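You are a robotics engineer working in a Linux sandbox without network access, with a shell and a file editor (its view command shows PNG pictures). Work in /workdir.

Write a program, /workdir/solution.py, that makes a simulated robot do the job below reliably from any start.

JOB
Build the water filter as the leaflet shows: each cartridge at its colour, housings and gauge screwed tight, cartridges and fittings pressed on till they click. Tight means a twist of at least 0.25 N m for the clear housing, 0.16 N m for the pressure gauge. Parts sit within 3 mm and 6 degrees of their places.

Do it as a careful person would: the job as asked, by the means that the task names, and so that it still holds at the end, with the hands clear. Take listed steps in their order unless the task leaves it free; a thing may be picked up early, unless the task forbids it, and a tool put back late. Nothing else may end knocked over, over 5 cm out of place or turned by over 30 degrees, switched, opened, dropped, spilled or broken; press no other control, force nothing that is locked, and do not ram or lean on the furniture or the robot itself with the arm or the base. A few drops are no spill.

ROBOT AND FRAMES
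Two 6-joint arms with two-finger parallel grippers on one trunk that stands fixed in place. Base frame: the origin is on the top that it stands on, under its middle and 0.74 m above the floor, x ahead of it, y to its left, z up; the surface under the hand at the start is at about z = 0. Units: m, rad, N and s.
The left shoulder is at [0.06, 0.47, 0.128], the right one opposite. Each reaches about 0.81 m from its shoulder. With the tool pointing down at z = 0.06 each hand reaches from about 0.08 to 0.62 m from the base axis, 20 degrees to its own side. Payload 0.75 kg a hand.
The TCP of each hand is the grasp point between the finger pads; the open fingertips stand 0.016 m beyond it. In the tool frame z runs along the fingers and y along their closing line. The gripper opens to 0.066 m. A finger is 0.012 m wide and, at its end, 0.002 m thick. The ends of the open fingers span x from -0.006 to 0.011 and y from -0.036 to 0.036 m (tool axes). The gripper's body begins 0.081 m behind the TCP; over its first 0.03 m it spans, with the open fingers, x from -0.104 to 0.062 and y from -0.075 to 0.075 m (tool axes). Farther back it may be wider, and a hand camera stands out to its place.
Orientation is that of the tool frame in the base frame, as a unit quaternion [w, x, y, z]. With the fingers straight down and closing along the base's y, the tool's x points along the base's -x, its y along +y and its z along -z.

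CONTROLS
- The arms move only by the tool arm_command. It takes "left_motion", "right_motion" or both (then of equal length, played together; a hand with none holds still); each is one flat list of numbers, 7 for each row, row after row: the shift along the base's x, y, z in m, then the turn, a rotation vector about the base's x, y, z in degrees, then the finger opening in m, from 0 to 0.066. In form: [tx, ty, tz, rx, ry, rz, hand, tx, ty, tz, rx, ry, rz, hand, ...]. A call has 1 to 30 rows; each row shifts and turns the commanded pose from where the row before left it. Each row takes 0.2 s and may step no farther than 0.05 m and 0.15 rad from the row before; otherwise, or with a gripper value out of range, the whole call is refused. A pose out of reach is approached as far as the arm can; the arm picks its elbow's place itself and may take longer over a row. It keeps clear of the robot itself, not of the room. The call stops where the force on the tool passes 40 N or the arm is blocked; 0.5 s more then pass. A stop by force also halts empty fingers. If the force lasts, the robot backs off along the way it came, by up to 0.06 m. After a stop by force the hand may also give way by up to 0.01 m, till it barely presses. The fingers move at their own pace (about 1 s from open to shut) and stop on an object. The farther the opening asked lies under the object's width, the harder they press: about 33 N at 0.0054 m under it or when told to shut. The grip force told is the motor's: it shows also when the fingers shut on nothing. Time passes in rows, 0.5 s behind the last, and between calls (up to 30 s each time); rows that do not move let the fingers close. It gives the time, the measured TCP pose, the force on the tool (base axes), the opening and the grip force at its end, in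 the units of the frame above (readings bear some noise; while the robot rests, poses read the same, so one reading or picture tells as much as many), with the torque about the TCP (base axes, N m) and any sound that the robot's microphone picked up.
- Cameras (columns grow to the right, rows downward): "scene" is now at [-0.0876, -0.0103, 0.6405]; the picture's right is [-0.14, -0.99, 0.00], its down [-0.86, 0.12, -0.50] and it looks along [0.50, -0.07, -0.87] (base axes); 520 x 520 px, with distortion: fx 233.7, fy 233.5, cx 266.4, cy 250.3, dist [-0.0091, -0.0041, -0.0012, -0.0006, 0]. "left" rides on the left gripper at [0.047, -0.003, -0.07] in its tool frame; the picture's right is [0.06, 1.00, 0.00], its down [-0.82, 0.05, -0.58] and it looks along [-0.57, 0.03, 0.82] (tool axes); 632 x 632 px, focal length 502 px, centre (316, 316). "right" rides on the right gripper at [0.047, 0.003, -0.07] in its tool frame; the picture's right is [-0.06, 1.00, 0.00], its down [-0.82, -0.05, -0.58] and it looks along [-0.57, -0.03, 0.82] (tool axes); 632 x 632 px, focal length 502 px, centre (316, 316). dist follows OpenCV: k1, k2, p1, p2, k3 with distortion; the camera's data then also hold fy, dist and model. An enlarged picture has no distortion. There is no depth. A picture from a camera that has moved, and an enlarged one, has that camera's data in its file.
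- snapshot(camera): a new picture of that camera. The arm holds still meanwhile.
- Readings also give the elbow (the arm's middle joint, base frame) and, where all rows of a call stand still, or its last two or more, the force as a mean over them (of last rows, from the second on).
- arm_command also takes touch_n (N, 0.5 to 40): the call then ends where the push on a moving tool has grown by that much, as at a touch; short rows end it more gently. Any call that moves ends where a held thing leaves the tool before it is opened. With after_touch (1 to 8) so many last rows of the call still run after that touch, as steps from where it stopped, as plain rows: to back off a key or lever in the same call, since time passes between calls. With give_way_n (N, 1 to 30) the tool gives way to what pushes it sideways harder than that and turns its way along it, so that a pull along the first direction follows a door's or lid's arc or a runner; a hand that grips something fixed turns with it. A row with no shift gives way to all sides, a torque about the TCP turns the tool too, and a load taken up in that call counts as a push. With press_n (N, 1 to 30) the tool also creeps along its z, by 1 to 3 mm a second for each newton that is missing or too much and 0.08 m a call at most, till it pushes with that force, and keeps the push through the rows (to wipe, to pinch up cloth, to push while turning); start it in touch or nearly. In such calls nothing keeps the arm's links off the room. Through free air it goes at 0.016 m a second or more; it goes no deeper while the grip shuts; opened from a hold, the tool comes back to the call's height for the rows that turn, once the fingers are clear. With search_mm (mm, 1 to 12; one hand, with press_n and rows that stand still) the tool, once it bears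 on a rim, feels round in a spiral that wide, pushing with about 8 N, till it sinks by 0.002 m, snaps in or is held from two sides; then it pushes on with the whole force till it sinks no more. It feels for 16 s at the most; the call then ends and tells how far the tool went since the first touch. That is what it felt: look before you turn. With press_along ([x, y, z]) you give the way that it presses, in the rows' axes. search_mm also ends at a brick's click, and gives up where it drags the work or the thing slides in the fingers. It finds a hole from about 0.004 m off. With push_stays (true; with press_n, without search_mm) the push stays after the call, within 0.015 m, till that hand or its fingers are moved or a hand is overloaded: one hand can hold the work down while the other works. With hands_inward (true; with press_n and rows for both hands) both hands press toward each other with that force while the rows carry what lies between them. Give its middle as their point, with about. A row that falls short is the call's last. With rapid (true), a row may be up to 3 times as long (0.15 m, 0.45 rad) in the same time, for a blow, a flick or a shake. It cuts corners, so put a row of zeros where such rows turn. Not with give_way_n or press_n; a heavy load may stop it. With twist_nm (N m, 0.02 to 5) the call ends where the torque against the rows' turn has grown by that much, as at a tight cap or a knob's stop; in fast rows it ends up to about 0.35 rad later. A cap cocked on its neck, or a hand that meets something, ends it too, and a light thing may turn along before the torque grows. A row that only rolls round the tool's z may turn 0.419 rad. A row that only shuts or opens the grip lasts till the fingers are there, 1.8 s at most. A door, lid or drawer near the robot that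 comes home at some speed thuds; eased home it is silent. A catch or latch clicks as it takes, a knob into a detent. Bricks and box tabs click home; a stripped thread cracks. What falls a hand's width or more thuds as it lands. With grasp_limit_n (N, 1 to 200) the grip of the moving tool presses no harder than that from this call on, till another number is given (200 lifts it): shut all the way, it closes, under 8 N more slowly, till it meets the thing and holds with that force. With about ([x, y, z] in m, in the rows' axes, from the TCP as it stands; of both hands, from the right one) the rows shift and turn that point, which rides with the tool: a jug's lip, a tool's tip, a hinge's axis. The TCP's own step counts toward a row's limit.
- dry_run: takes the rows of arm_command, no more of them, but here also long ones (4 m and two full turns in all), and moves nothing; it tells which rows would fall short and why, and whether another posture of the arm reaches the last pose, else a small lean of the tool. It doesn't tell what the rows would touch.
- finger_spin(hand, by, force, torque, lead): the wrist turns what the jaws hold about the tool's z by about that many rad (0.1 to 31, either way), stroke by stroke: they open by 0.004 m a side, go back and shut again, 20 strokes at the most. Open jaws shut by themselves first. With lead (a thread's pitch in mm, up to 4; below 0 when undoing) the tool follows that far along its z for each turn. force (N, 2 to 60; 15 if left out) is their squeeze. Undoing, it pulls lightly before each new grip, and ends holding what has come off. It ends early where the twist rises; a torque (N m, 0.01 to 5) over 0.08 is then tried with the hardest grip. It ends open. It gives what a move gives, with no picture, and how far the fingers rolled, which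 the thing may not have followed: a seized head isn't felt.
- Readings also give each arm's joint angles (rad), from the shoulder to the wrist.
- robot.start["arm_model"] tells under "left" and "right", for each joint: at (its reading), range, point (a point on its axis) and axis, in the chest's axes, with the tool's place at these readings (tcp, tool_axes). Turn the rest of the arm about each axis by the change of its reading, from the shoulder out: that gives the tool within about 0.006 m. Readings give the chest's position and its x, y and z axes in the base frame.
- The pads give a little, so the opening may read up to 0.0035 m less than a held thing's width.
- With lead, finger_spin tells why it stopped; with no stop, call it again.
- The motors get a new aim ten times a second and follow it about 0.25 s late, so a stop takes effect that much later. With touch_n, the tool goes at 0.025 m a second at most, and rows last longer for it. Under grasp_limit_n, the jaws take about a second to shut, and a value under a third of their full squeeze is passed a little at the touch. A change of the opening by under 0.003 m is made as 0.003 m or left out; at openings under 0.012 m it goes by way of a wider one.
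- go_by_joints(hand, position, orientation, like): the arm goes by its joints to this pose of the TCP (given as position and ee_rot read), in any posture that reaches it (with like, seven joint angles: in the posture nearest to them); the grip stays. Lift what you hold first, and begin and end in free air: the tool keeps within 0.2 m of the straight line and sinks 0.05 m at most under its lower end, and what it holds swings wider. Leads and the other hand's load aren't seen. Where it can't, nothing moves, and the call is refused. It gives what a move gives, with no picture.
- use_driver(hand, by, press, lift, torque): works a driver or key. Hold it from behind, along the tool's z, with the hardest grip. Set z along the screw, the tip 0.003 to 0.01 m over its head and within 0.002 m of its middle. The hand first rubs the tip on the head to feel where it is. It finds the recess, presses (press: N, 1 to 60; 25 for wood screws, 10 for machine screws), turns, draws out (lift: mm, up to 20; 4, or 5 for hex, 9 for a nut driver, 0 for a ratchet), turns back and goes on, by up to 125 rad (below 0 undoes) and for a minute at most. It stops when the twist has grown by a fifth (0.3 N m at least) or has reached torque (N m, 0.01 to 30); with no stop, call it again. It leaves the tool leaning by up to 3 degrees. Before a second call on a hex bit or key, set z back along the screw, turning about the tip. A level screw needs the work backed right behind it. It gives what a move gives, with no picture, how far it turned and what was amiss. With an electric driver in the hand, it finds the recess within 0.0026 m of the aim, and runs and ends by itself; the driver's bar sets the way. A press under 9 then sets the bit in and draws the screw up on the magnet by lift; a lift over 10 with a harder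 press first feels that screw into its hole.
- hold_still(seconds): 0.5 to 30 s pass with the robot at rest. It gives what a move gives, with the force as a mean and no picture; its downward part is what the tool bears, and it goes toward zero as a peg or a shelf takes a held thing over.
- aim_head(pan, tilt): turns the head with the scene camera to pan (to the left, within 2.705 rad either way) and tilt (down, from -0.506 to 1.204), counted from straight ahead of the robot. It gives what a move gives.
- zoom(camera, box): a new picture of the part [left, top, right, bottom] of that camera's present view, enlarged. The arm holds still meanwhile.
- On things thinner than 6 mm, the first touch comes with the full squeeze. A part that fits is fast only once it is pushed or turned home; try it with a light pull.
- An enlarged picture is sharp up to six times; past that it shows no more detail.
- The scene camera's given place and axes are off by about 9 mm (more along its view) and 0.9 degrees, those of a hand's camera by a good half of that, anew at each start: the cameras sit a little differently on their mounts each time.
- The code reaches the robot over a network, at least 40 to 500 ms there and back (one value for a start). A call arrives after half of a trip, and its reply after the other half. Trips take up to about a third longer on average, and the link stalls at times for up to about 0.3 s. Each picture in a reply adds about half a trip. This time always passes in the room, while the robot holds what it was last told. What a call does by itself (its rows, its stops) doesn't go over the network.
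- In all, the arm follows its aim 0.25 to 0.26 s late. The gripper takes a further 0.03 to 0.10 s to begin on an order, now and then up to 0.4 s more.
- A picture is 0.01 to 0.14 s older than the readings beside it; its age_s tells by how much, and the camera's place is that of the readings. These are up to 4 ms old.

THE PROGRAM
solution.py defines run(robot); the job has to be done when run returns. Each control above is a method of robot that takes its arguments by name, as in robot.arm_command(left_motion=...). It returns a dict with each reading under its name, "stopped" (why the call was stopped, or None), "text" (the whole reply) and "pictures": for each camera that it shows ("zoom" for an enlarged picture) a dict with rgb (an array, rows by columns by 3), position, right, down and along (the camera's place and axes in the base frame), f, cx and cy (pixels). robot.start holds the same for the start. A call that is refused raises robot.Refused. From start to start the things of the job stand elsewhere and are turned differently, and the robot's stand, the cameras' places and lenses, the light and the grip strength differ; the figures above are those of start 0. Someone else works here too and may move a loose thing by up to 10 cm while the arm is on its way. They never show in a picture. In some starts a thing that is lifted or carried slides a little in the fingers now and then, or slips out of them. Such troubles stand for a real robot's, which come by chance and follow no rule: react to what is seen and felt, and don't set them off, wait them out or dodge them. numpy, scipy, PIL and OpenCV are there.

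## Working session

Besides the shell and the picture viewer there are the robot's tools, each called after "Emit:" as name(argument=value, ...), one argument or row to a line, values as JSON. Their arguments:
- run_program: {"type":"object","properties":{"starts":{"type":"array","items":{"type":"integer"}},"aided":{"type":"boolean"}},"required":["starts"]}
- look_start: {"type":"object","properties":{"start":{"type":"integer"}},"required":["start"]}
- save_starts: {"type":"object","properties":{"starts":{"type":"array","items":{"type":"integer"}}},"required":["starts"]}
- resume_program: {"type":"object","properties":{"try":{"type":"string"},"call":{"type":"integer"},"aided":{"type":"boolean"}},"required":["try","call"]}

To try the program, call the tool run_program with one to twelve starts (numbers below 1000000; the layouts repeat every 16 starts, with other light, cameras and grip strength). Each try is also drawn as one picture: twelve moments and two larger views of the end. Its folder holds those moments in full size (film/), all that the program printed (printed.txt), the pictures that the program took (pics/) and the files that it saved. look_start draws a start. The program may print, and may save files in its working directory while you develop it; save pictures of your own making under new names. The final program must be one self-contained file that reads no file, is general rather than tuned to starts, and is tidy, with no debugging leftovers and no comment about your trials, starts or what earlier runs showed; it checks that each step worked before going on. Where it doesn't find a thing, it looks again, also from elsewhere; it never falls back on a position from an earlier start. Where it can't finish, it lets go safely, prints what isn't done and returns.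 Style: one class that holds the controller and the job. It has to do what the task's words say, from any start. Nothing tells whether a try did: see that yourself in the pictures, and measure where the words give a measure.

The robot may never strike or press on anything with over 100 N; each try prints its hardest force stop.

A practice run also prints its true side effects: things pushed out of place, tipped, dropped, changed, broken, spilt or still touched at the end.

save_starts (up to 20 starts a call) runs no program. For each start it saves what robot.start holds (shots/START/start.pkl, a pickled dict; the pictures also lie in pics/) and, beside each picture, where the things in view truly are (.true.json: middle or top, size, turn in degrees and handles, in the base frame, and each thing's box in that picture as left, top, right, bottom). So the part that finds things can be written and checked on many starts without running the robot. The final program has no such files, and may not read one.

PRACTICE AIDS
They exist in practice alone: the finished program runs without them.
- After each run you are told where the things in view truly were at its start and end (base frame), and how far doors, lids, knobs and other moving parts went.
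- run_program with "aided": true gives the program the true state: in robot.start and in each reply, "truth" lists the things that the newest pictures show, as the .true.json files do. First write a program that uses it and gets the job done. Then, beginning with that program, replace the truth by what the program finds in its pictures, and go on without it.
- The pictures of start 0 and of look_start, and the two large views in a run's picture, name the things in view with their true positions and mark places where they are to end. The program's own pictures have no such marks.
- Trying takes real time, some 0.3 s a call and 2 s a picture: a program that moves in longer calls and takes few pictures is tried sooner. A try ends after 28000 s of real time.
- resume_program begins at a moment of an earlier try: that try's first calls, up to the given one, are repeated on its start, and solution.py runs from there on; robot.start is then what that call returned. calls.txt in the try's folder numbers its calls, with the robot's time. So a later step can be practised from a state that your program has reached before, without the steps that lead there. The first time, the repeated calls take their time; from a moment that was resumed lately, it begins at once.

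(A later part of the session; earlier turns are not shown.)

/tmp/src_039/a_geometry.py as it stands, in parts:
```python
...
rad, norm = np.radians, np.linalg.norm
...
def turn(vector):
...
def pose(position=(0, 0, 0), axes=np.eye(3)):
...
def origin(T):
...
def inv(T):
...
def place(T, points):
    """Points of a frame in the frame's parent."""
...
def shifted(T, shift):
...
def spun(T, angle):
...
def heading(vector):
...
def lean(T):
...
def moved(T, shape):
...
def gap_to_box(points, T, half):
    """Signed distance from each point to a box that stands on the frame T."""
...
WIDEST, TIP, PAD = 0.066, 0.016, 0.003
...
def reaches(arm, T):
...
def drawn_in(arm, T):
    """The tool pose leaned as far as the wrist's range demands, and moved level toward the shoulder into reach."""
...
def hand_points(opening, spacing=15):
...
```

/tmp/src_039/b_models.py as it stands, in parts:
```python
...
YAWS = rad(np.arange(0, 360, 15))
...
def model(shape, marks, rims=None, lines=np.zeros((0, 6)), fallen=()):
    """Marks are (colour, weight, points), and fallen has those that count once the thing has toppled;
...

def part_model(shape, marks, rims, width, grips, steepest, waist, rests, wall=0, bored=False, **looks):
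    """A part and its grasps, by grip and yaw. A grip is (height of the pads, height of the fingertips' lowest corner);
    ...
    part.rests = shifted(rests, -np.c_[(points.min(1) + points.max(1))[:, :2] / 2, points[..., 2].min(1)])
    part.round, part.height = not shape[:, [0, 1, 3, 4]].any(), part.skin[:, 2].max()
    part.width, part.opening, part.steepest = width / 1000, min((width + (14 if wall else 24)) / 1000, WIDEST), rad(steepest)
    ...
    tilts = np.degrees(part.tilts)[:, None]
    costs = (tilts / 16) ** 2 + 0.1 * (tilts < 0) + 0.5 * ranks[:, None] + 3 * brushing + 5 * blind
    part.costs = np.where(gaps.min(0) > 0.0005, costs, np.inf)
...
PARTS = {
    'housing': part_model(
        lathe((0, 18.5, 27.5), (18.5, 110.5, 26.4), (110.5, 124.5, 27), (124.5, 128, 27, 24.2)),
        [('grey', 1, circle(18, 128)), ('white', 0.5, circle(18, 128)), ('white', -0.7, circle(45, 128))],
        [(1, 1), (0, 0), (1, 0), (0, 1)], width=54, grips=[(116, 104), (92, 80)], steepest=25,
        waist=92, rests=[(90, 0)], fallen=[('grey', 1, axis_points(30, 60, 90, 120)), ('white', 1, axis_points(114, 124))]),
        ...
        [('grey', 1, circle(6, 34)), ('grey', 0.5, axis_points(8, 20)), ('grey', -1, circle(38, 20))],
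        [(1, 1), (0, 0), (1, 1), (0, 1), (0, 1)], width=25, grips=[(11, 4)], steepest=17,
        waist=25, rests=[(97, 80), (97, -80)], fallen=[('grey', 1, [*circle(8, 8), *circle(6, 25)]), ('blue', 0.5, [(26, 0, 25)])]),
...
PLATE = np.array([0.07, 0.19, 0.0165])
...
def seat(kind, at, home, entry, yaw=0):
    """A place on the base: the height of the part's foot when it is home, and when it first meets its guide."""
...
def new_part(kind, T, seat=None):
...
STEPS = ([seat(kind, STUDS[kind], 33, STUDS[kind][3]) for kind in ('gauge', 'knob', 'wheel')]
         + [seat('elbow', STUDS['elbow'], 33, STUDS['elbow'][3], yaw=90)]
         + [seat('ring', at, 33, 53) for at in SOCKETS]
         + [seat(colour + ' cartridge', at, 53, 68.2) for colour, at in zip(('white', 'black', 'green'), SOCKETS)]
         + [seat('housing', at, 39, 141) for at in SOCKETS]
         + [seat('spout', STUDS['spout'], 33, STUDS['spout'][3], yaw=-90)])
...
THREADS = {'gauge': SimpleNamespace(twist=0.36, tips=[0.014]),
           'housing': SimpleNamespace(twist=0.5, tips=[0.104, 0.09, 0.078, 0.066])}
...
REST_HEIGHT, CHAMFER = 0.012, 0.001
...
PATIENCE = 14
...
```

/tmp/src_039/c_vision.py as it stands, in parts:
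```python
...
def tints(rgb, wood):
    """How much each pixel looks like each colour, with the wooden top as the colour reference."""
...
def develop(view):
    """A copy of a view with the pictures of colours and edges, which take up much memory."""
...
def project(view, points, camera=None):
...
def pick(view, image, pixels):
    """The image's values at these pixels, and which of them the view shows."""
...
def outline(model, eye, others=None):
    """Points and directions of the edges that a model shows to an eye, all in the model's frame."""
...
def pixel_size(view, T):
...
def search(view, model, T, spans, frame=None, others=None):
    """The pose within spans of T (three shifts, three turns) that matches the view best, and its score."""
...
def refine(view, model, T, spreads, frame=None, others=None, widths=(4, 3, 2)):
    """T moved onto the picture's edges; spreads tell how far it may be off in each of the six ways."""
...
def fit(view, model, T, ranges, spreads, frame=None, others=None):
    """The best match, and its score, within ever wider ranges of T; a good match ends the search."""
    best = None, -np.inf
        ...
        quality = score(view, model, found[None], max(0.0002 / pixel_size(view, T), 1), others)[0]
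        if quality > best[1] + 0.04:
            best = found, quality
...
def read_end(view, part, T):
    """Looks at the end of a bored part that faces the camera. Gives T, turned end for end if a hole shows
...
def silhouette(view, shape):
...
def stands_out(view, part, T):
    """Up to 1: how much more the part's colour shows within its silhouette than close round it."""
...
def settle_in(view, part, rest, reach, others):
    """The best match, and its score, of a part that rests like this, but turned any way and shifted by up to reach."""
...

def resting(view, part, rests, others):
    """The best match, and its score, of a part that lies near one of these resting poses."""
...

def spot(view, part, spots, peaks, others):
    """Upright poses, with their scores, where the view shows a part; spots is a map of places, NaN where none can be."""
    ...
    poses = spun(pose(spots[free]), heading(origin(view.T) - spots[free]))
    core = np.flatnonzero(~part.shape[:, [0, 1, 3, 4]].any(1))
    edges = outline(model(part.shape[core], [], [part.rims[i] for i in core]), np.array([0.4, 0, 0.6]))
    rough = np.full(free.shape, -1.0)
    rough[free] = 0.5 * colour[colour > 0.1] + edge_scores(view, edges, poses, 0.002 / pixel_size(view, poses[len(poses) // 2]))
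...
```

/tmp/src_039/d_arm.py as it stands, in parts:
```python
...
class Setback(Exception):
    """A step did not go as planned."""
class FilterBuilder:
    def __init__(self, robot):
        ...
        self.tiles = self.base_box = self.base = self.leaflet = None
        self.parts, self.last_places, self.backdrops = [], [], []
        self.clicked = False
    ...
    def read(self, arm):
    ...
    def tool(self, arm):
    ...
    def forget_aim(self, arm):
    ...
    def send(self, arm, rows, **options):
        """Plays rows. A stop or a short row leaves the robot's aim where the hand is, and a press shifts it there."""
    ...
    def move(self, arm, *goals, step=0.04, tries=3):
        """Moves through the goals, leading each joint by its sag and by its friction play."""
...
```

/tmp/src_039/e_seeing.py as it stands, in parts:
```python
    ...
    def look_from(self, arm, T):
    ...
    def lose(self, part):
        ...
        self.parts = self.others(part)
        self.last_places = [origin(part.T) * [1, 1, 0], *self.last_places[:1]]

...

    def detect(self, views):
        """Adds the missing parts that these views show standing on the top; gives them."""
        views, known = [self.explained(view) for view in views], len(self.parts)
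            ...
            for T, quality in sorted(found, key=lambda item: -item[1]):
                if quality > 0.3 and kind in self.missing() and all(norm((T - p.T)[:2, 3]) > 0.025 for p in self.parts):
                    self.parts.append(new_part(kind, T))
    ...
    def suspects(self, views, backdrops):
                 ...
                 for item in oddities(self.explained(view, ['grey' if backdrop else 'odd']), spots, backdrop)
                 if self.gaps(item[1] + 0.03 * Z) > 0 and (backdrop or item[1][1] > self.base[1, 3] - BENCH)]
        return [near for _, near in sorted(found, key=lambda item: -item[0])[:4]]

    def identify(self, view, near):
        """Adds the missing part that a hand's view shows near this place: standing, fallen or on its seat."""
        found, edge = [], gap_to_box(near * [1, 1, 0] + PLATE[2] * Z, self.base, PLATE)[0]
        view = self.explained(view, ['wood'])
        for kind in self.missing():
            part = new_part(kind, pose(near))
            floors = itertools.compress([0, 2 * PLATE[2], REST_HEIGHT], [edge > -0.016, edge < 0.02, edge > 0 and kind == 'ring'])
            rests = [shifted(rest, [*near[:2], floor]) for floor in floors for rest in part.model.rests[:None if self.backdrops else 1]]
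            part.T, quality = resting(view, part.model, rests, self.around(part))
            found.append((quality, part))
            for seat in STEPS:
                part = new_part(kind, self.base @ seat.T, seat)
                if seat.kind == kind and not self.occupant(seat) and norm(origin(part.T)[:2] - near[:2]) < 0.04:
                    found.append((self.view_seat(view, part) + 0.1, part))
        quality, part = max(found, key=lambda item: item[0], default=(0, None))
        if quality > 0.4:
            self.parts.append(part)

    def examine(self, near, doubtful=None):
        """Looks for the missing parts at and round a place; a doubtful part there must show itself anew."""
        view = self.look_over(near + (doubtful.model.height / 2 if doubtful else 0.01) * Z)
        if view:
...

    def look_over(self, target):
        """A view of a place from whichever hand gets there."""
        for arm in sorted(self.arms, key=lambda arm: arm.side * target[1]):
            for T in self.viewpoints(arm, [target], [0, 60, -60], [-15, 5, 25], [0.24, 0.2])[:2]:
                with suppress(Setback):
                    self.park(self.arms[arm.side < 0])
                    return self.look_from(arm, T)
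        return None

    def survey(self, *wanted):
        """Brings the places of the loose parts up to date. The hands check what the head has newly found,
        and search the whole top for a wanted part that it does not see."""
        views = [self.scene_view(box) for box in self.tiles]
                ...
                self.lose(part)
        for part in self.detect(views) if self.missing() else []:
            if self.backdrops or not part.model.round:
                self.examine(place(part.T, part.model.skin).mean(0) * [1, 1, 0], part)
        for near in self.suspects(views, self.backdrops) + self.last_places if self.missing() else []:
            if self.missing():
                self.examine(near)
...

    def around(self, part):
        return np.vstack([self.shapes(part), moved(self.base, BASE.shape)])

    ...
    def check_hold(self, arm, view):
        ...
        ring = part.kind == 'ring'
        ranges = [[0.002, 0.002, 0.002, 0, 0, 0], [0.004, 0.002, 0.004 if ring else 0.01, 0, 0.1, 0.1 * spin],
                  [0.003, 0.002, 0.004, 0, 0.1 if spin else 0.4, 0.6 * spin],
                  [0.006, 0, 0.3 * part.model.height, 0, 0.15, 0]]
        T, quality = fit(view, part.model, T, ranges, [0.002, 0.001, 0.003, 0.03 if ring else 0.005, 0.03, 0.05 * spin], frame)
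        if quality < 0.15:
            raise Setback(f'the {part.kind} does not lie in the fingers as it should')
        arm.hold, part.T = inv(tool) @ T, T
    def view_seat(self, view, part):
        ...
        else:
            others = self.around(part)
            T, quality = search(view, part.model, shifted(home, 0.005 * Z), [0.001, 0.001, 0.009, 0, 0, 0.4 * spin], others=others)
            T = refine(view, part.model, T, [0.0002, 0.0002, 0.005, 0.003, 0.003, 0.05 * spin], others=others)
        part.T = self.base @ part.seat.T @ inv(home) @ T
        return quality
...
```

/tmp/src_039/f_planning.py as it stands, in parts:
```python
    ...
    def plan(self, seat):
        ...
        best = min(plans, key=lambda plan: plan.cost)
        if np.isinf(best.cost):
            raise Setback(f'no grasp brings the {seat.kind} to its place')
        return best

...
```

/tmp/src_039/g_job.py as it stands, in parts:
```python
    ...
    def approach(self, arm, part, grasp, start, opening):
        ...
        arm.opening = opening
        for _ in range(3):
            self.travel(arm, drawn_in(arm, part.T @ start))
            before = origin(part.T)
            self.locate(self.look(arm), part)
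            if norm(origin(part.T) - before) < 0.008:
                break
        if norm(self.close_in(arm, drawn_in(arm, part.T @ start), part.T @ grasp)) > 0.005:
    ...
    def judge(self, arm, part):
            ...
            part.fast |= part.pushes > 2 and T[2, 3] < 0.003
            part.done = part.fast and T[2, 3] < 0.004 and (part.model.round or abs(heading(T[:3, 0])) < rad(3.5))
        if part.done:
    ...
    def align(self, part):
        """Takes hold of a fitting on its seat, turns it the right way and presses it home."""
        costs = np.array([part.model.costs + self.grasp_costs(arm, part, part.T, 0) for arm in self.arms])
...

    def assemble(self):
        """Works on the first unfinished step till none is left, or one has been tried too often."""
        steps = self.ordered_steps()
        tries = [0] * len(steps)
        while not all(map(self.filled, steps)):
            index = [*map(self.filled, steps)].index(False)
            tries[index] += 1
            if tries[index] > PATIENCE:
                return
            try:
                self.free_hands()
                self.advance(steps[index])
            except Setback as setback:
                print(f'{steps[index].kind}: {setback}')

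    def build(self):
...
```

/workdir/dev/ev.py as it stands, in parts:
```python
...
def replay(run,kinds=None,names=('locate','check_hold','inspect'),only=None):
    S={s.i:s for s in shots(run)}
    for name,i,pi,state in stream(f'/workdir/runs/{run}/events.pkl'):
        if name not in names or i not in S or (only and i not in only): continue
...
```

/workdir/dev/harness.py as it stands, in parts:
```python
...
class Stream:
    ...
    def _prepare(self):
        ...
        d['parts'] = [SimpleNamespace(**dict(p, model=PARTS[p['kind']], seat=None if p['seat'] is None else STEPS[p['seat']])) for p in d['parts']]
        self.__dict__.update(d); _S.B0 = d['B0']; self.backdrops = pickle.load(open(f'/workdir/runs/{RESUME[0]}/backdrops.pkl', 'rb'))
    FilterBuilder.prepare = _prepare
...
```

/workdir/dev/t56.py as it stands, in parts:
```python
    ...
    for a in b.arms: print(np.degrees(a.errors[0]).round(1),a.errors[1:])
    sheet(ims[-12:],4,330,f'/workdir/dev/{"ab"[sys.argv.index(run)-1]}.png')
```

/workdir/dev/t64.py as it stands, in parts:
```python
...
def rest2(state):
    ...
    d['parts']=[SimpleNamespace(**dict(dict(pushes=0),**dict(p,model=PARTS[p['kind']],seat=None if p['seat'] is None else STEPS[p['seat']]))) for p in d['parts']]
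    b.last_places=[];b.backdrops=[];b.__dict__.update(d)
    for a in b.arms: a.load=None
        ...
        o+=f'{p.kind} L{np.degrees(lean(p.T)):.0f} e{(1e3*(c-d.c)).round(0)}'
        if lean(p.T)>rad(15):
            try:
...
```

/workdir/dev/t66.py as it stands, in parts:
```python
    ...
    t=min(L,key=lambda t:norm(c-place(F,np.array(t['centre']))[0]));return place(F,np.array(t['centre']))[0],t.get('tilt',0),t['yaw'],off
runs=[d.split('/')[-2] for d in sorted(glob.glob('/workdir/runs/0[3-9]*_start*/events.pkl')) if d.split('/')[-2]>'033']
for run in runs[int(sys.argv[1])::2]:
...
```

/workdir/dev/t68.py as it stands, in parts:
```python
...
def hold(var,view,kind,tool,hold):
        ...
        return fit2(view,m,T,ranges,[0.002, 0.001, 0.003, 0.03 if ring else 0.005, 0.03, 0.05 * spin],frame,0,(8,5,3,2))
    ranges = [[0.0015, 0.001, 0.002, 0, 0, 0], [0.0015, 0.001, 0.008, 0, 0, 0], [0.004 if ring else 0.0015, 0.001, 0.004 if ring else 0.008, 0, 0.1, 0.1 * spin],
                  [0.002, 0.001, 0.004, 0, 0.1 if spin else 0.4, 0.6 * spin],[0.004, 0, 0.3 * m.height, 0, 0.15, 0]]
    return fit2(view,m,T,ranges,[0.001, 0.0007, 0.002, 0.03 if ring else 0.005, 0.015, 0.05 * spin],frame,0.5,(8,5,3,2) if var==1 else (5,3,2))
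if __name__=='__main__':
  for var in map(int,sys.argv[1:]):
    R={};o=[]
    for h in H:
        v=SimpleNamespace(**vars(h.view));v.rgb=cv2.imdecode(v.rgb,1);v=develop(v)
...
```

```bash
cd /workdir/dev; cat > /tmp/e6.py <<'E'
import sys;sys.path.insert(0,'/workdir/dev')
import os;os.chdir('/workdir')
from edit import *
sub('src/b_models.py',
 ("(110.5, 124.5, 27), (124.5, 128, 27, 24.2))","(110.5, 124.5, 27.5), (124.5, 128, 27.5, 24.6))"),
 ("[(1, 1), (0, 0), (1, 0), (0, 1)], width=54","[(1, 1), (0, 0), (1, 1), (0, 1)], width=54"),
 ("    part.round, part.height =","    upright = ~shape[:, [0, 1, 3, 4]].any(1)\n    part.core = model(shape[upright], marks, list(itertools.compress(rims, upright)), **looks)\n    part.round, part.height ="),
 ("not shape[:, [0, 1, 3, 4]].any(), part.skin","upright.all(), part.skin"),
 ("+ 3 * brushing + 5 * blind","+ 3 * brushing + 5 * blind + 3 * faceted * (YAWS % np.pi > 0.1)"),
 ("wall=0, bored=False, **looks","wall=0, bored=False, faceted=False, **looks"),
 ("width=25, grips=[(11, 4)], steepest=17,","width=25, grips=[(11, 4)], steepest=17, faceted=True,"),
)
sub('src/c_vision.py',
 ("""    core = np.flatnonzero(~part.shape[:, [0, 1, 3, 4]].any(1))
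    edges = outline(model(part.shape[core], [], [part.rims[i] for i in core]), np.array([0.4, 0, 0.6]))
""","    edges = outline(part.core, np.array([0.4, 0, 0.6]))\n"),
 ("if quality > best[1] + 0.04:","if quality > best[1] + 0.04 + 0.5 * max(0.6 - quality, 0):"),
 ("a good match ends the search.","a good match ends the search,\n    and a poor one has to be much better to count."),
)
sub('src/e_seeing.py',
 ("""        ranges = [[0.002, 0.002, 0.002, 0, 0, 0], [0.004, 0.002, 0.004 if ring else 0.01, 0, 0.1, 0.1 * spin],
                  [0.003, 0.002, 0.004, 0, 0.1 if spin else 0.4, 0.6 * spin],
                  [0.006, 0, 0.3 * part.model.height, 0, 0.15, 0]]
        T, quality = fit(view, part.model, T, ranges, [0.002, 0.001, 0.003, 0.03 if ring else 0.005, 0.03, 0.05 * spin], frame)
        if quality < 0.15:
""","""        ranges = [[0.0015, 0.001, 0.002, 0, 0, 0], [0.0015, 0.001, 0.008, 0, 0, 0],
                  [0.004, 0.001, 0.004, 0, 0.1, 0] if ring else [0.0015, 0.001, 0.008, 0, 0.1, 0.1 * spin],
                  [0.002, 0.001, 0.004, 0, 0.1 if spin else 0.4, 0.6 * spin], [0.004, 0, 0.3 * part.model.height, 0, 0.15, 0]]
        T, quality = fit(view, part.model if spin else part.model.core, T, ranges,
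                         [0.001, 0.0007, 0.002, 0.03 if ring else 0.005, 0.02, 0.05 * spin], frame)
        if quality < 0.1:
"""),
 ("""            others = self.around(part)
            T, quality = search(view, part.model, shifted(home, 0.005 * Z), [0.001, 0.001, 0.009, 0, 0, 0.4 * spin], others=others)
            T = refine(view, part.model, T, [0.0002, 0.0002, 0.005, 0.003, 0.003, 0.05 * spin], others=others)
""","""            T, quality = fit(view, part.model, shifted(home, 0.006 * Z), [[aside, aside, 0.009, 0, 0, 0.4 * spin] for aside in (0.001, 0.006)],
                             [0.0003, 0.0003, 0.004, 0.003, 0.003, 0.05 * spin], others=self.around(part))
"""),
)
E
python /tmp/e6.py; cat > t73.py <<'E'
from ev import *
R={};o=[]
runs=[d.split('/')[-2] for d in sorted(glob.glob('/workdir/runs/0[3-9]*_start*/events.pkl')) if d.split('/')[-2]>'037']
for run in runs[int(sys.argv[1])::2]:
  for name,s,b,arm,v,part in replay(run,names=('inspect',)):
    if part.kind=='ring': continue
    t=[t for t in s.truth or [] if t['name']==NAME.get(part.kind,part.kind)]
    if not t: continue
    t=min(t,key=lambda t:norm(origin(part.T)[:2]-t['centre'][:2]));z=t['centre'][2]-part.model.height/2
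    q=b.view_seat(v,part);e=1e3*(part.T[2,3]-z);dy=0 if part.model.round else (np.degrees(heading((inv(b.base)@part.T)[:3,0]))-t['yaw']+180*(part.kind=='spout'))%360-180
    R.setdefault(part.kind,[]).append((e,dy,q))
    if abs(e)>2.5 or abs(dy)>2 or q<.35: o.append(f'{run[:3]}_{run[-3:]}:{s.i} {part.kind[:5]} z{1e3*(z-part.seat.T[2,3]):.0f} e{e:.1f} dy{dy:.1f} q{q:.2f}')
print(*o,sep='; ')
for k,r in R.items(): r=np.array(r);print(k[:5],len(r),r[:,0].mean().round(1),r[:,0].std().round(1),np.quantile(r[:,2],[0,.5]).round(2),end=' | ')
print()
E
(python t73.py 0 > o1.txt & python t73.py 1 > o2.txt; wait); cat o1.txt o2.txt
```

```text
037_113:573 housi z8 e-9.6 dy0.0 q-0.30; 037_113:608 housi z-0 e-1.6 dy0.0 q-0.27; 037_113:666 housi z8 e-7.9 dy0.0 q0.41; 037_122:587 housi z8 e-9.6 dy0.0 q-0.41; 037_122:629 housi z-0 e4.9 dy0.0 q-0.48; 037_122:665 housi z8 e-8.5 dy0.0 q0.54; 037_122:700 housi z-0 e-2.7 dy0.0 q0.64; 039_128:282 elbow z0 e0.2 dy0.2 q0.33
gauge 10 -0.3 0.5 [0.54 0.8 ] | knob 5 -0.4 0.8 [0.74 0.82] | wheel 5 0.6 0.2 [0.88 0.89] | elbow 18 -0.2 0.4 [0.33 0.55] | white 6 1.1 0.5 [0.39 0.59] | black 8 -0.2 1.1 [0.56 0.7 ] | green 6 0.4 0.3 [0.74 0.76] | housi 25 -1.3 3.6 [-0.48  0.55] | spout 6 -1.0 0.9 [0.48 0.56] | 
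037_115:459 white z1 e3.0 dy0.0 q0.61; 037_115:1170 housi z8 e-12.1 dy0.0 q0.42; 037_115:1206 housi z-0 e6.9 dy0.0 q0.43; 037_115:1344 spout z1 e-1.0 dy-7.1 q0.39; 037_125:297 elbow z0 e0.9 dy-0.3 q0.32; 037_125:809 housi z8 e0.2 dy0.0 q-0.35; 037_125:846 housi z-0 e3.0 dy0.0 q-0.30; 037_125:1066 housi z8 e-8.1 dy0.0 q0.56; 037_125:1223 spout z-72 e68.0 dy144.2 q-0.07
gauge 10 -0.3 0.4 [0.45 0.8 ] | knob 5 1.1 0.8 [0.81 0.85] | wheel 5 0.0 1.0 [0.85 0.91] | elbow 8 0.7 0.7 [0.32 0.44] | white 7 1.5 0.7 [0.53 0.62] | black 5 0.2 0.6 [0.56 0.77] | green 8 0.5 0.4 [0.74 0.76] | housi 20 -0.3 3.7 [-0.35  0.55] | spout 8 8.1 22.6 [-0.07  0.6 ] | 
```

```bash
cd /workdir/dev; cat > t74.py <<'E'
from ev import *
ims=[]
for a in sys.argv[1:]:
  run,i=a.split(':')
  for name,s,b,arm,v,part in replay(run,only=[int(i)],names=('inspect',)):
    q=b.view_seat(v,part);im=s.pic['rgb'].copy();draw(im,v,part.model,part.T);ims.append(label(im,f'{i} {q:.2f}'))
sheet(ims,3,450)
E
python t74.py 037_start113:573 037_start113:666 037_start122:587 037_start122:665 037_start125:1066 039_start145:633
```

```text
(no output)
```

View /workdir/dev/a.png

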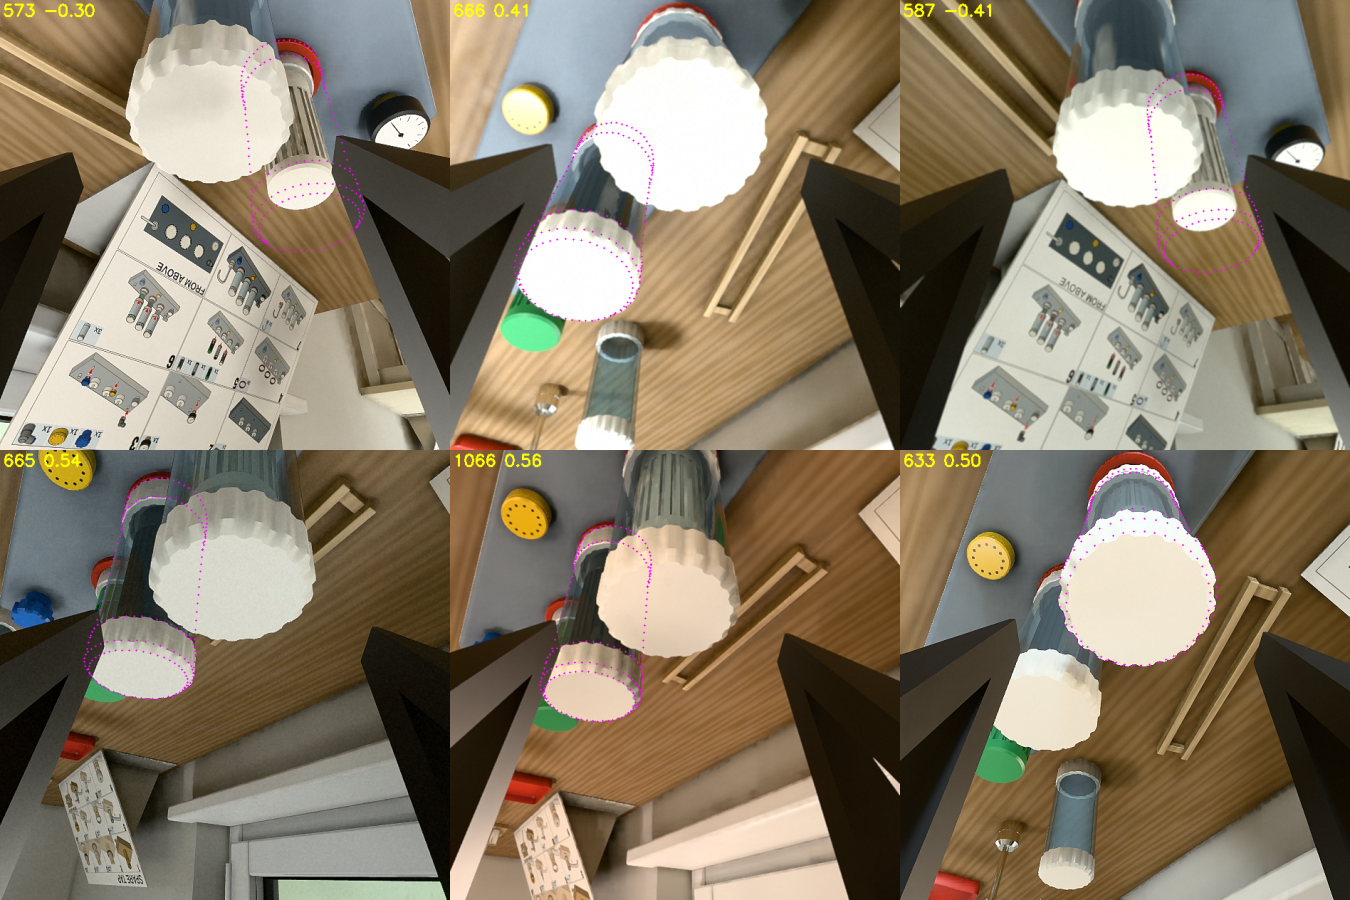

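```bash
cd /workdir/dev; cat > t75.py <<'E'
from t64 import *
rng=np.random.default_rng(int(sys.argv[1]));out=[]
def test(b,view,kind,near):
    part=new_part(kind,pose(near));v=b.explained(view,['wood'])
    edge = gap_to_box(near * [1, 1, 0] + PLATE[2] * Z, b.base, PLATE)[0]
    floors = list(itertools.compress([0, 2 * PLATE[2]], [edge > -0.016, edge < 0.02]))
    T,q=resting(v,part.model,[shifted(r,[*near[:2],f]) for f in floors for r in part.model.rests],b.around(part))
    pts=place(T,part.model.skin)
    return T,q,stands_out(v,part.model,T),b.gaps(pts).min(),pick(v,v.open,project(v,pts))[1].mean()
for d in data[int(sys.argv[1])::2]:
    b=rest2(d.state);part=b.parts[d.pi];b.parts=b.others(part);b.backdrops=[1];v=develop(d.view)
    T,q,so,g,vis=test(b,v,d.kind,d.c*[1,1,0]+np.r_[rng.uniform(-.01,.01,2),0]);out.append((True,d.kind,q,so,g,vis,lean(T),d.run,d.i))
    b.parts.append(new_part(d.kind,T))
    S=b.suspects([v],[None])[:2]+[d.c*[1,1,0]+np.r_[rng.uniform(-.1,.1,2),0]]
    for near in S:
        for kind in rng.choice(list(PARTS),4,replace=False):
            T,q,so,g,vis=test(b,v,kind,near);out.append((False,kind,q,so,g,vis,lean(T),d.run,d.i,T))
pickle.dump(out,open(f'/tmp/id{sys.argv[1]}.pkl','wb'))
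E
(python t75.py 0 & python t75.py 1; wait); python - <<'E'
import pickle,numpy as np
O=sum((pickle.load(open(f'/tmp/id{i}.pkl','rb')) for i in (0,1)),[])
f=lambda o:'%s q%.2f s%.2f g%.0f v%.1f L%.0f'%(o[1][:5],o[2],o[3],1e3*o[4],o[5],np.degrees(o[6]))
print(*[f(o) for o in sorted(O,key=lambda o:o[2]) if o[0]],sep='; ');print()
print(len(O),*[f(o) for o in sorted(O,key=lambda o:-o[2]) if not o[0] and o[2]>.3],sep='; ')
E
```

```text
wheel q0.42 s0.30 g11 v1.0 L89; elbow q0.47 s0.76 g13 v1.0 L96; elbow q0.50 s0.86 g14 v1.0 L96; elbow q0.51 s0.88 g14 v1.0 L96; gauge q0.51 s0.69 g5 v1.0 L88; gauge q0.54 s0.68 g11 v1.0 L93; elbow q0.56 s0.87 g11 v1.0 L97; gauge q0.58 s0.70 g10 v1.0 L93; knob q0.58 s0.82 g13 v1.0 L180; wheel q0.60 s0.81 g13 v1.0 L87; gauge q0.62 s0.80 g11 v1.0 L93; knob q0.62 s0.79 g13 v1.0 L65; housi q0.64 s0.73 g14 v1.0 L0; elbow q0.64 s0.70 g10 v1.0 L95; knob q0.65 s0.80 g13 v1.0 L88; gauge q0.66 s0.59 g13 v1.0 L89; gauge q0.72 s0.54 g6 v1.0 L180; white q0.75 s0.90 g11 v1.0 L64; knob q0.78 s0.79 g2 v1.0 L0; black q0.79 s0.84 g13 v1.0 L0; knob q0.80 s0.84 g10 v1.0 L0; green q0.84 s0.90 g14 v1.0 L91; wheel q0.86 s0.83 g15 v1.0 L180; green q0.86 s0.96 g10 v1.0 L91; wheel q0.87 s0.84 g13 v1.0 L180; wheel q0.88 s0.80 g15 v1.0 L180; white q0.89 s0.88 g-5 v1.0 L88; wheel q0.93 s0.88 g13 v1.0 L0

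312; black q0.57 s0.87 g1 v0.3 L90; black q0.53 s0.31 g-15 v0.5 L91; black q0.52 s0.30 g-16 v0.5 L89; black q0.46 s-0.03 g-7 v0.7 L91; housi q0.46 s0.51 g-40 v0.1 L90; black q0.44 s0.35 g-14 v0.6 L93; elbow q0.44 s0.00 g-18 v1.0 L93; elbow q0.41 s0.37 g-7 v1.0 L96; elbow q0.41 s0.48 g-10 v0.2 L92; green q0.36 s0.00 g-0 v1.0 L0; housi q0.36 s-0.04 g-66 v1.0 L90; gauge q0.36 s0.47 g-10 v0.7 L90; white q0.36 s-0.01 g-0 v1.0 L0; wheel q0.35 s0.00 g-6 v0.9 L89; white q0.33 s-0.00 g-0 v1.0 L0; green q0.33 s0.00 g-0 v1.0 L0; white q0.33 s-0.00 g-1 v1.0 L90; spout q0.32 s-0.00 g-10 v0.7 L96; wheel q0.31 s0.00 g13 v0.8 L92; gauge q0.30 s-0.01 g-9 v1.0 L0
```

```bash
cd /workdir; cat dev/edit.py; cat > /tmp/e7.py <<'E'
import sys;sys.path.insert(0,'/workdir/dev')
import os;os.chdir('/workdir')
from edit import *
s=open('src/c_vision.py').read()
a=s.index('def resting(');b=s.index('def spot(')
open('src/c_vision.py','w').write(s[:a]+s[b:])
redef('src/c_vision.py','stands_out','''def merit(view, part, T, quality):
    """A match's score plus how much more the part's colour shows within its silhouette than close round it;
    nothing for a poor match or one that lies largely out of sight."""
    mask = silhouette(view, moved(T, part.shape))
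    band = cv2.distanceTransform(1 - mask, cv2.DIST_L2, 3) < 0.003 / pixel_size(view, T)
    tint = view.tints[(part.fallen or part.marks)[0][0]]
    contrast = cv2.mean(tint, mask * view.open)[0] - cv2.mean(tint, band * (1 - mask) * view.open)[0]
    return (quality + contrast) * (quality > 0.33 and pick(view, mask, project(view, place(T, part.skin)))[1].mean() > 0.75)
''')
redef('src/e_seeing.py','identify','''    def identify(self, view, near):
        """Adds the missing part that a hand's view shows near this place: standing, fallen or on its seat."""
        found, edge = [], gap_to_box(near * [1, 1, 0] + PLATE[2] * Z, self.base, PLATE)[0]
        view = self.explained(view, ['wood'])
        for kind in self.missing():
            looks = PARTS[kind]
            floors = itertools.compress([0, 2 * PLATE[2], REST_HEIGHT], [edge > -0.016, edge < 0.02, edge > 0 and kind == 'ring'])
            for floor, rest in itertools.product(floors, looks.rests if self.backdrops else looks.rests[:1]):
                T, quality = settle_in(view, looks, shifted(rest, [*near[:2], floor]), 0.024, self.around())
                T, uneven = read_end(view, looks, T)
                if self.gaps(place(T, looks.skin)).min() > -0.007:
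                    found.append((merit(view, looks, T, quality) - 2 * max(uneven - 0.05, 0) * (abs(T[2, 2]) > 0.95), new_part(kind, T)))
            for seat in STEPS:
                part = new_part(kind, self.base @ seat.T, seat)
                if seat.kind == kind and not self.occupant(seat) and norm(origin(part.T)[:2] - near[:2]) < 0.04:
                    quality = self.view_seat(view, part)
                    found.append((merit(view, looks, part.T, quality) + 0.1, part))
        best, part = max(found, key=lambda item: item[0], default=(0, None))
        if best > 0.62:
            self.parts.append(part)
''')
redef('src/e_seeing.py','look_over','''    def look_over(self, target):
        """A view of a place from a hand that gets there, and from a new side each time."""
        options = [(rank + 0.5 * (arm.side * target[1] > 0) + 20 * sum(norm(origin(T - old)) < 0.04 for old in self.vantages), arm, T)
                   for arm in self.arms
                   for rank, T in enumerate(self.viewpoints(arm, [target], [0, 60, -60], [-15, 5, 25], [0.24, 0.2]))]
        for _, arm, T in sorted(options, key=lambda option: option[0])[:4]:
            self.vantages.append(T)
            with suppress(Setback):
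                self.park(self.arms[arm.side < 0])
                return self.look_from(arm, T)
        return None
''')
sub('src/d_arm.py',("self.parts, self.last_places, self.backdrops = [], [], []","self.parts, self.last_places, self.vantages, self.backdrops = [], [], [], []"))
sub('src/e_seeing.py',
 ("    def around(self, part):\n        return np.vstack([self.shapes(part),","    def around(self, *skipped):\n        return np.vstack([self.shapes(*skipped),"),
 ("""    def detect(self, views):
        \"\"\"Adds the missing parts that these views show standing on the top; gives them.\"\"\"""","""    def detect(self, views, barred=()):
        \"\"\"Adds the missing parts that these views show standing on the top, away from the barred places; gives them.\"\"\""""),
 ("""                if quality > 0.3 and kind in self.missing() and all(norm((T - p.T)[:2, 3]) > 0.025 for p in self.parts):""",
  """                taken = [*barred, *(part.T for part in self.parts)]
                if quality > 0.3 and kind in self.missing() and all(norm((T - other)[:2, 3]) > 0.025 for other in taken):"""),
 ("self.gaps(item[1] + 0.03 * Z) > 0 and","self.gaps(item[1] + 0.015 * Z) > 0.004 and"),
 ("""        for part in self.detect(views) if self.missing() else []:
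            if self.backdrops or not part.model.round:
                self.examine(place(part.T, part.model.skin).mean(0) * [1, 1, 0], part)
        for near in self.suspects(views, self.backdrops) + self.last_places if self.missing() else []:
""","""        checked = []
        while self.missing() and len(checked) < 5 and (found := self.detect(views, checked)):
            for part in found:
                if self.backdrops or not part.model.round:
                    checked.append(part.T)
                    self.examine(place(part.T, part.model.skin).mean(0) * [1, 1, 0], part)
        for near in self.last_places + self.suspects(views, self.backdrops) if self.missing() else []:
"""),
 ("self.last_places = [origin(part.T) * [1, 1, 0], *self.last_places[:1]]","self.last_places = [place(part.T, part.model.skin).mean(0) * [1, 1, 0], *self.last_places[:1]]"),
)
sub('src/f_planning.py',("""        if np.isinf(best.cost):
            raise Setback(f'no hand can pick up""","""        if np.isinf(best.cost):
            self.lose(part)
            raise Setback(f'no hand can pick up"""))
sub('src/g_job.py',
 ("""            part.done = part.fast and T[2, 3] < 0.004 and (part.model.round or abs(heading(T[:3, 0])) < rad(3.5))""",
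  """            aligned = part.model.round or abs(heading(T[:3, 0])) < rad(min(3.5 + part.pushes, 5.5))
            part.done = part.fast and aligned and T[2, 3] < 0.004"""),
 ("""        for _ in range(3):
            part.T = self.tool(arm) @ arm.hold
            error = heading((inv(self.base @ part.seat.T) @ part.T)[:3, 0])
            if abs(error) > rad(1):
                self.move(arm, spun(part.T, -error) @ inv(arm.hold), step=0.006)
""","""        for share in (3 if part.fast else 1, 1, 1, 1):
            part.T = self.tool(arm) @ arm.hold
            error = heading((inv(self.base @ part.seat.T) @ part.T)[:3, 0])
            if abs(error) > rad(1):
                self.move(arm, spun(part.T, -np.clip(share * error, -0.4, 0.4)) @ inv(arm.hold), step=0.006)
"""),
 ("turns it the right way and presses it home.","turns it the right way, and beyond if a click holds it, and presses it home."),
)
redef('src/g_job.py','assemble','''    def assemble(self):
        """Works on the first unfinished step till none is left. After too many tries a part that is on its seat
        is left as it is, while an empty seat ends the work."""
        steps = self.ordered_steps()
        tries = [0] * len(steps)
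        while due := [i for i, seat in enumerate(steps) if not self.filled(seat) and (tries[i] < PATIENCE or not self.occupant(seat))]:
            if tries[due[0]] == PATIENCE:
                return
            tries[due[0]] += 1
            try:
                self.free_hands()
                self.advance(steps[due[0]])
            except Setback as setback:
                print(f'{steps[due[0]].kind}: {setback}')
''')
E
python /tmp/e7.py; sed -i 's/b.last_places=\[\];b.backdrops=\[\];/b.last_places=[];b.backdrops=[];b.vantages=[];/' dev/ev.py dev/t64.py; sed -i 's/^        self.__dict__.update(d); _S.B0/        self.__dict__.update(d); _S.B0/' dev/harness.py; dev/mk.sh; cd dev; sed -i 's/^        if lean(p.T)>rad(15):/        if lean(p.T)>rad(15) and len(sys.argv)>3:/' t64.py;  (timeout 550 python t64.py 0 2 > o1.txt 2>&1 &  timeout 550 python t64.py 1 2 > o2.txt 2>&1; wait); cat o1.txt o2.txt | sed -E 's/ miss. sus\[([0-9]+)[^]]*\].*id [0-9.]+s/ s\1/' | tr '\n' ';'
```

```text
def sub(p,*pairs):
    p='/workdir/'+p;s=open(p).read()
    for a,b in pairs:
        assert s.count(a)==1,(p,a,s.count(a))
        s=s.replace(a,b)
    open(p,'w').write(s)
def redef(p,name,new):
    import re
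    p='/workdir/'+p;s=open(p).read()
    m=re.search(r'^( *)def '+name+r'\(.*?\n(?=\n*(?:\1\S|\S|\Z))',s,re.S|re.M)
    i=m.start();ind=len(m.group(1));L=s[i:].split('\n');k=1
    while k<len(L) and (not L[k].strip() or len(L[k])-len(L[k].lstrip())>ind): k+=1
    while not L[k-1].strip(): k-=1
    open(p,'w').write(s[:i]+(new.strip('\n')+'\n' if new else '')+'\n'.join(L[k+(not new):]))
1871 /workdir/solution.py
129 gauge 90 s18 gauge L93 e[-0.  3. -1.];129 wheel 180 s5 wheel L180 e[-1.  1.  1.];129 housing 0 s54 housing L0 e[ 0. -1.  1.];130 wheel 180 s4 wheel L180 e[-1.  1. -0.];130 green c 90 s2 green cartridge L91 e[4. 0. 1.];131 knob 180 s4 knob L180 e[ 0. -0. -1.];131 elbow 97 s6 elbow L97 e[ 0. -1.  1.];132 gauge 90 s11 gauge L91 e[-2. -4. -1.];132 wheel 83 s426 wheel L88 e[-0.  0.  0.];132 black c 0 s20 black cartridge L0 e[-1. -1. -0.];137 knob 0 s5 knob L0 e[ 2. -0. -2.];137 elbow 97 s4 elbow L96 e[-0.  2.  2.];139 gauge 180 s16 gauge L180 e[-1. -1. -2.];139 wheel 180 s6 wheel L180 e[0. 0. 1.];129 knob 66 s5 knob L67 e[ 1.  2. -0.];129 elbow 97 s6 elbow L96 e[-1. -0.  2.];130 gauge 90 s420 gauge L88 e[-1. -0. -0.];130 elbow 97 s7 elbow L95 e[1. 1. 3.];131 gauge 90 s8 gauge L93 e[-0.  1. -1.];131 wheel 83 s2 wheel L87 e[-1. -0.  0.];131 white c 61 s24 white cartridge L64 e[ 0. -1.  0.];132 knob 67 s6 knob L67 e[-5. -4. -0.];132 elbow 97 s3 elbow L96 e[-1. -2.  1.];137 gauge 90 s6 gauge L93 e[ 0.  1. -2.];137 wheel 0 s2 wheel L0 e[ 1. -0. -0.];137 white c 90 s12 white cartridge L87 e[1. 2. 2.];139 knob 0 s1 knob L0 e[ 0.  2. -3.];139 green c 90 s14 green cartridge L91 e[ 0. -0.  1.];
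```

```bash
cd /workdir; cat > dev/x7.py <<'E'

def fill(self, seat, n=8):
    for _ in range(n):
        if self.filled(seat) or seat.kind in THREADS and self.occupant(seat): return True
        try: self.free_hands(); self.advance(seat)
        except Setback as e: pass
    return self.filled(seat)
def drop(self, seat, rng):
    self.park_all(); self.survey(seat.kind); plan = self.plan(seat); arm, part = plan.arm, plan.part
    self.take(arm, part, plan.grip); self.withdraw(arm, self.tool(arm), 0)
    for _ in range(30):
        s = origin(part.T) + rng.uniform(0, 0.8) * (origin(self.base @ seat.T) - origin(part.T)) + rng.normal(size=3) * 0.02; s[2] = 0.075
        T = drawn_in(arm, pose(s, part.T[:3, :3] @ turn(rng.normal(size=3) * 0.15)) @ inv(arm.hold))
        if reaches(arm, T) and self.clearance(arm, T[None], np.vstack([hand_points(WIDEST), place(arm.hold, part.model.skin)]), part)[0] > 0.02: break
    self.travel(arm, T); a = rng.uniform(0, 6.28); part.T = self.tool(arm) @ arm.hold; arm.load = None; arm.opening = WIDEST
    self.send(arm, [[0.01 * np.cos(a), 0.01 * np.sin(a), 0, 0, 0, 0, WIDEST]] * 2); self.forget_aim(arm)
    self.withdraw(arm, self.tool(arm), 0.06); self.lose(part); self.park_all(); found = []
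    for box in self.tiles:
        self.scene_view(box); found += [t for t in _S.rec.truth if t['name'] == _NAME.get(seat.kind, seat.kind)]
    LOG('DROP', seat.kind, s[:2].round(2), *{f"{t['centre']} L{t.get('tilt')}" for t in found})
def build(self):
    self.prepare(); rng = np.random.default_rng(int(abs(self.base[0, 3]) * 1e7)); k = rng.integers(3)
    for seat in [*STEPS[:4], STEPS[4 + k], STEPS[7 + k], STEPS[10 + k], STEPS[13]]:
        try: drop(self, seat, rng)
        except (Setback, StopIteration) as e: LOG('drop failed', seat.kind, e); self.free_hands()
        print(seat.kind, fill(self, seat), end='; ')
FilterBuilder.build = build
E
dev/mk.sh "" dev/x7.py
```

```text
1898 /workdir/solution.py
```

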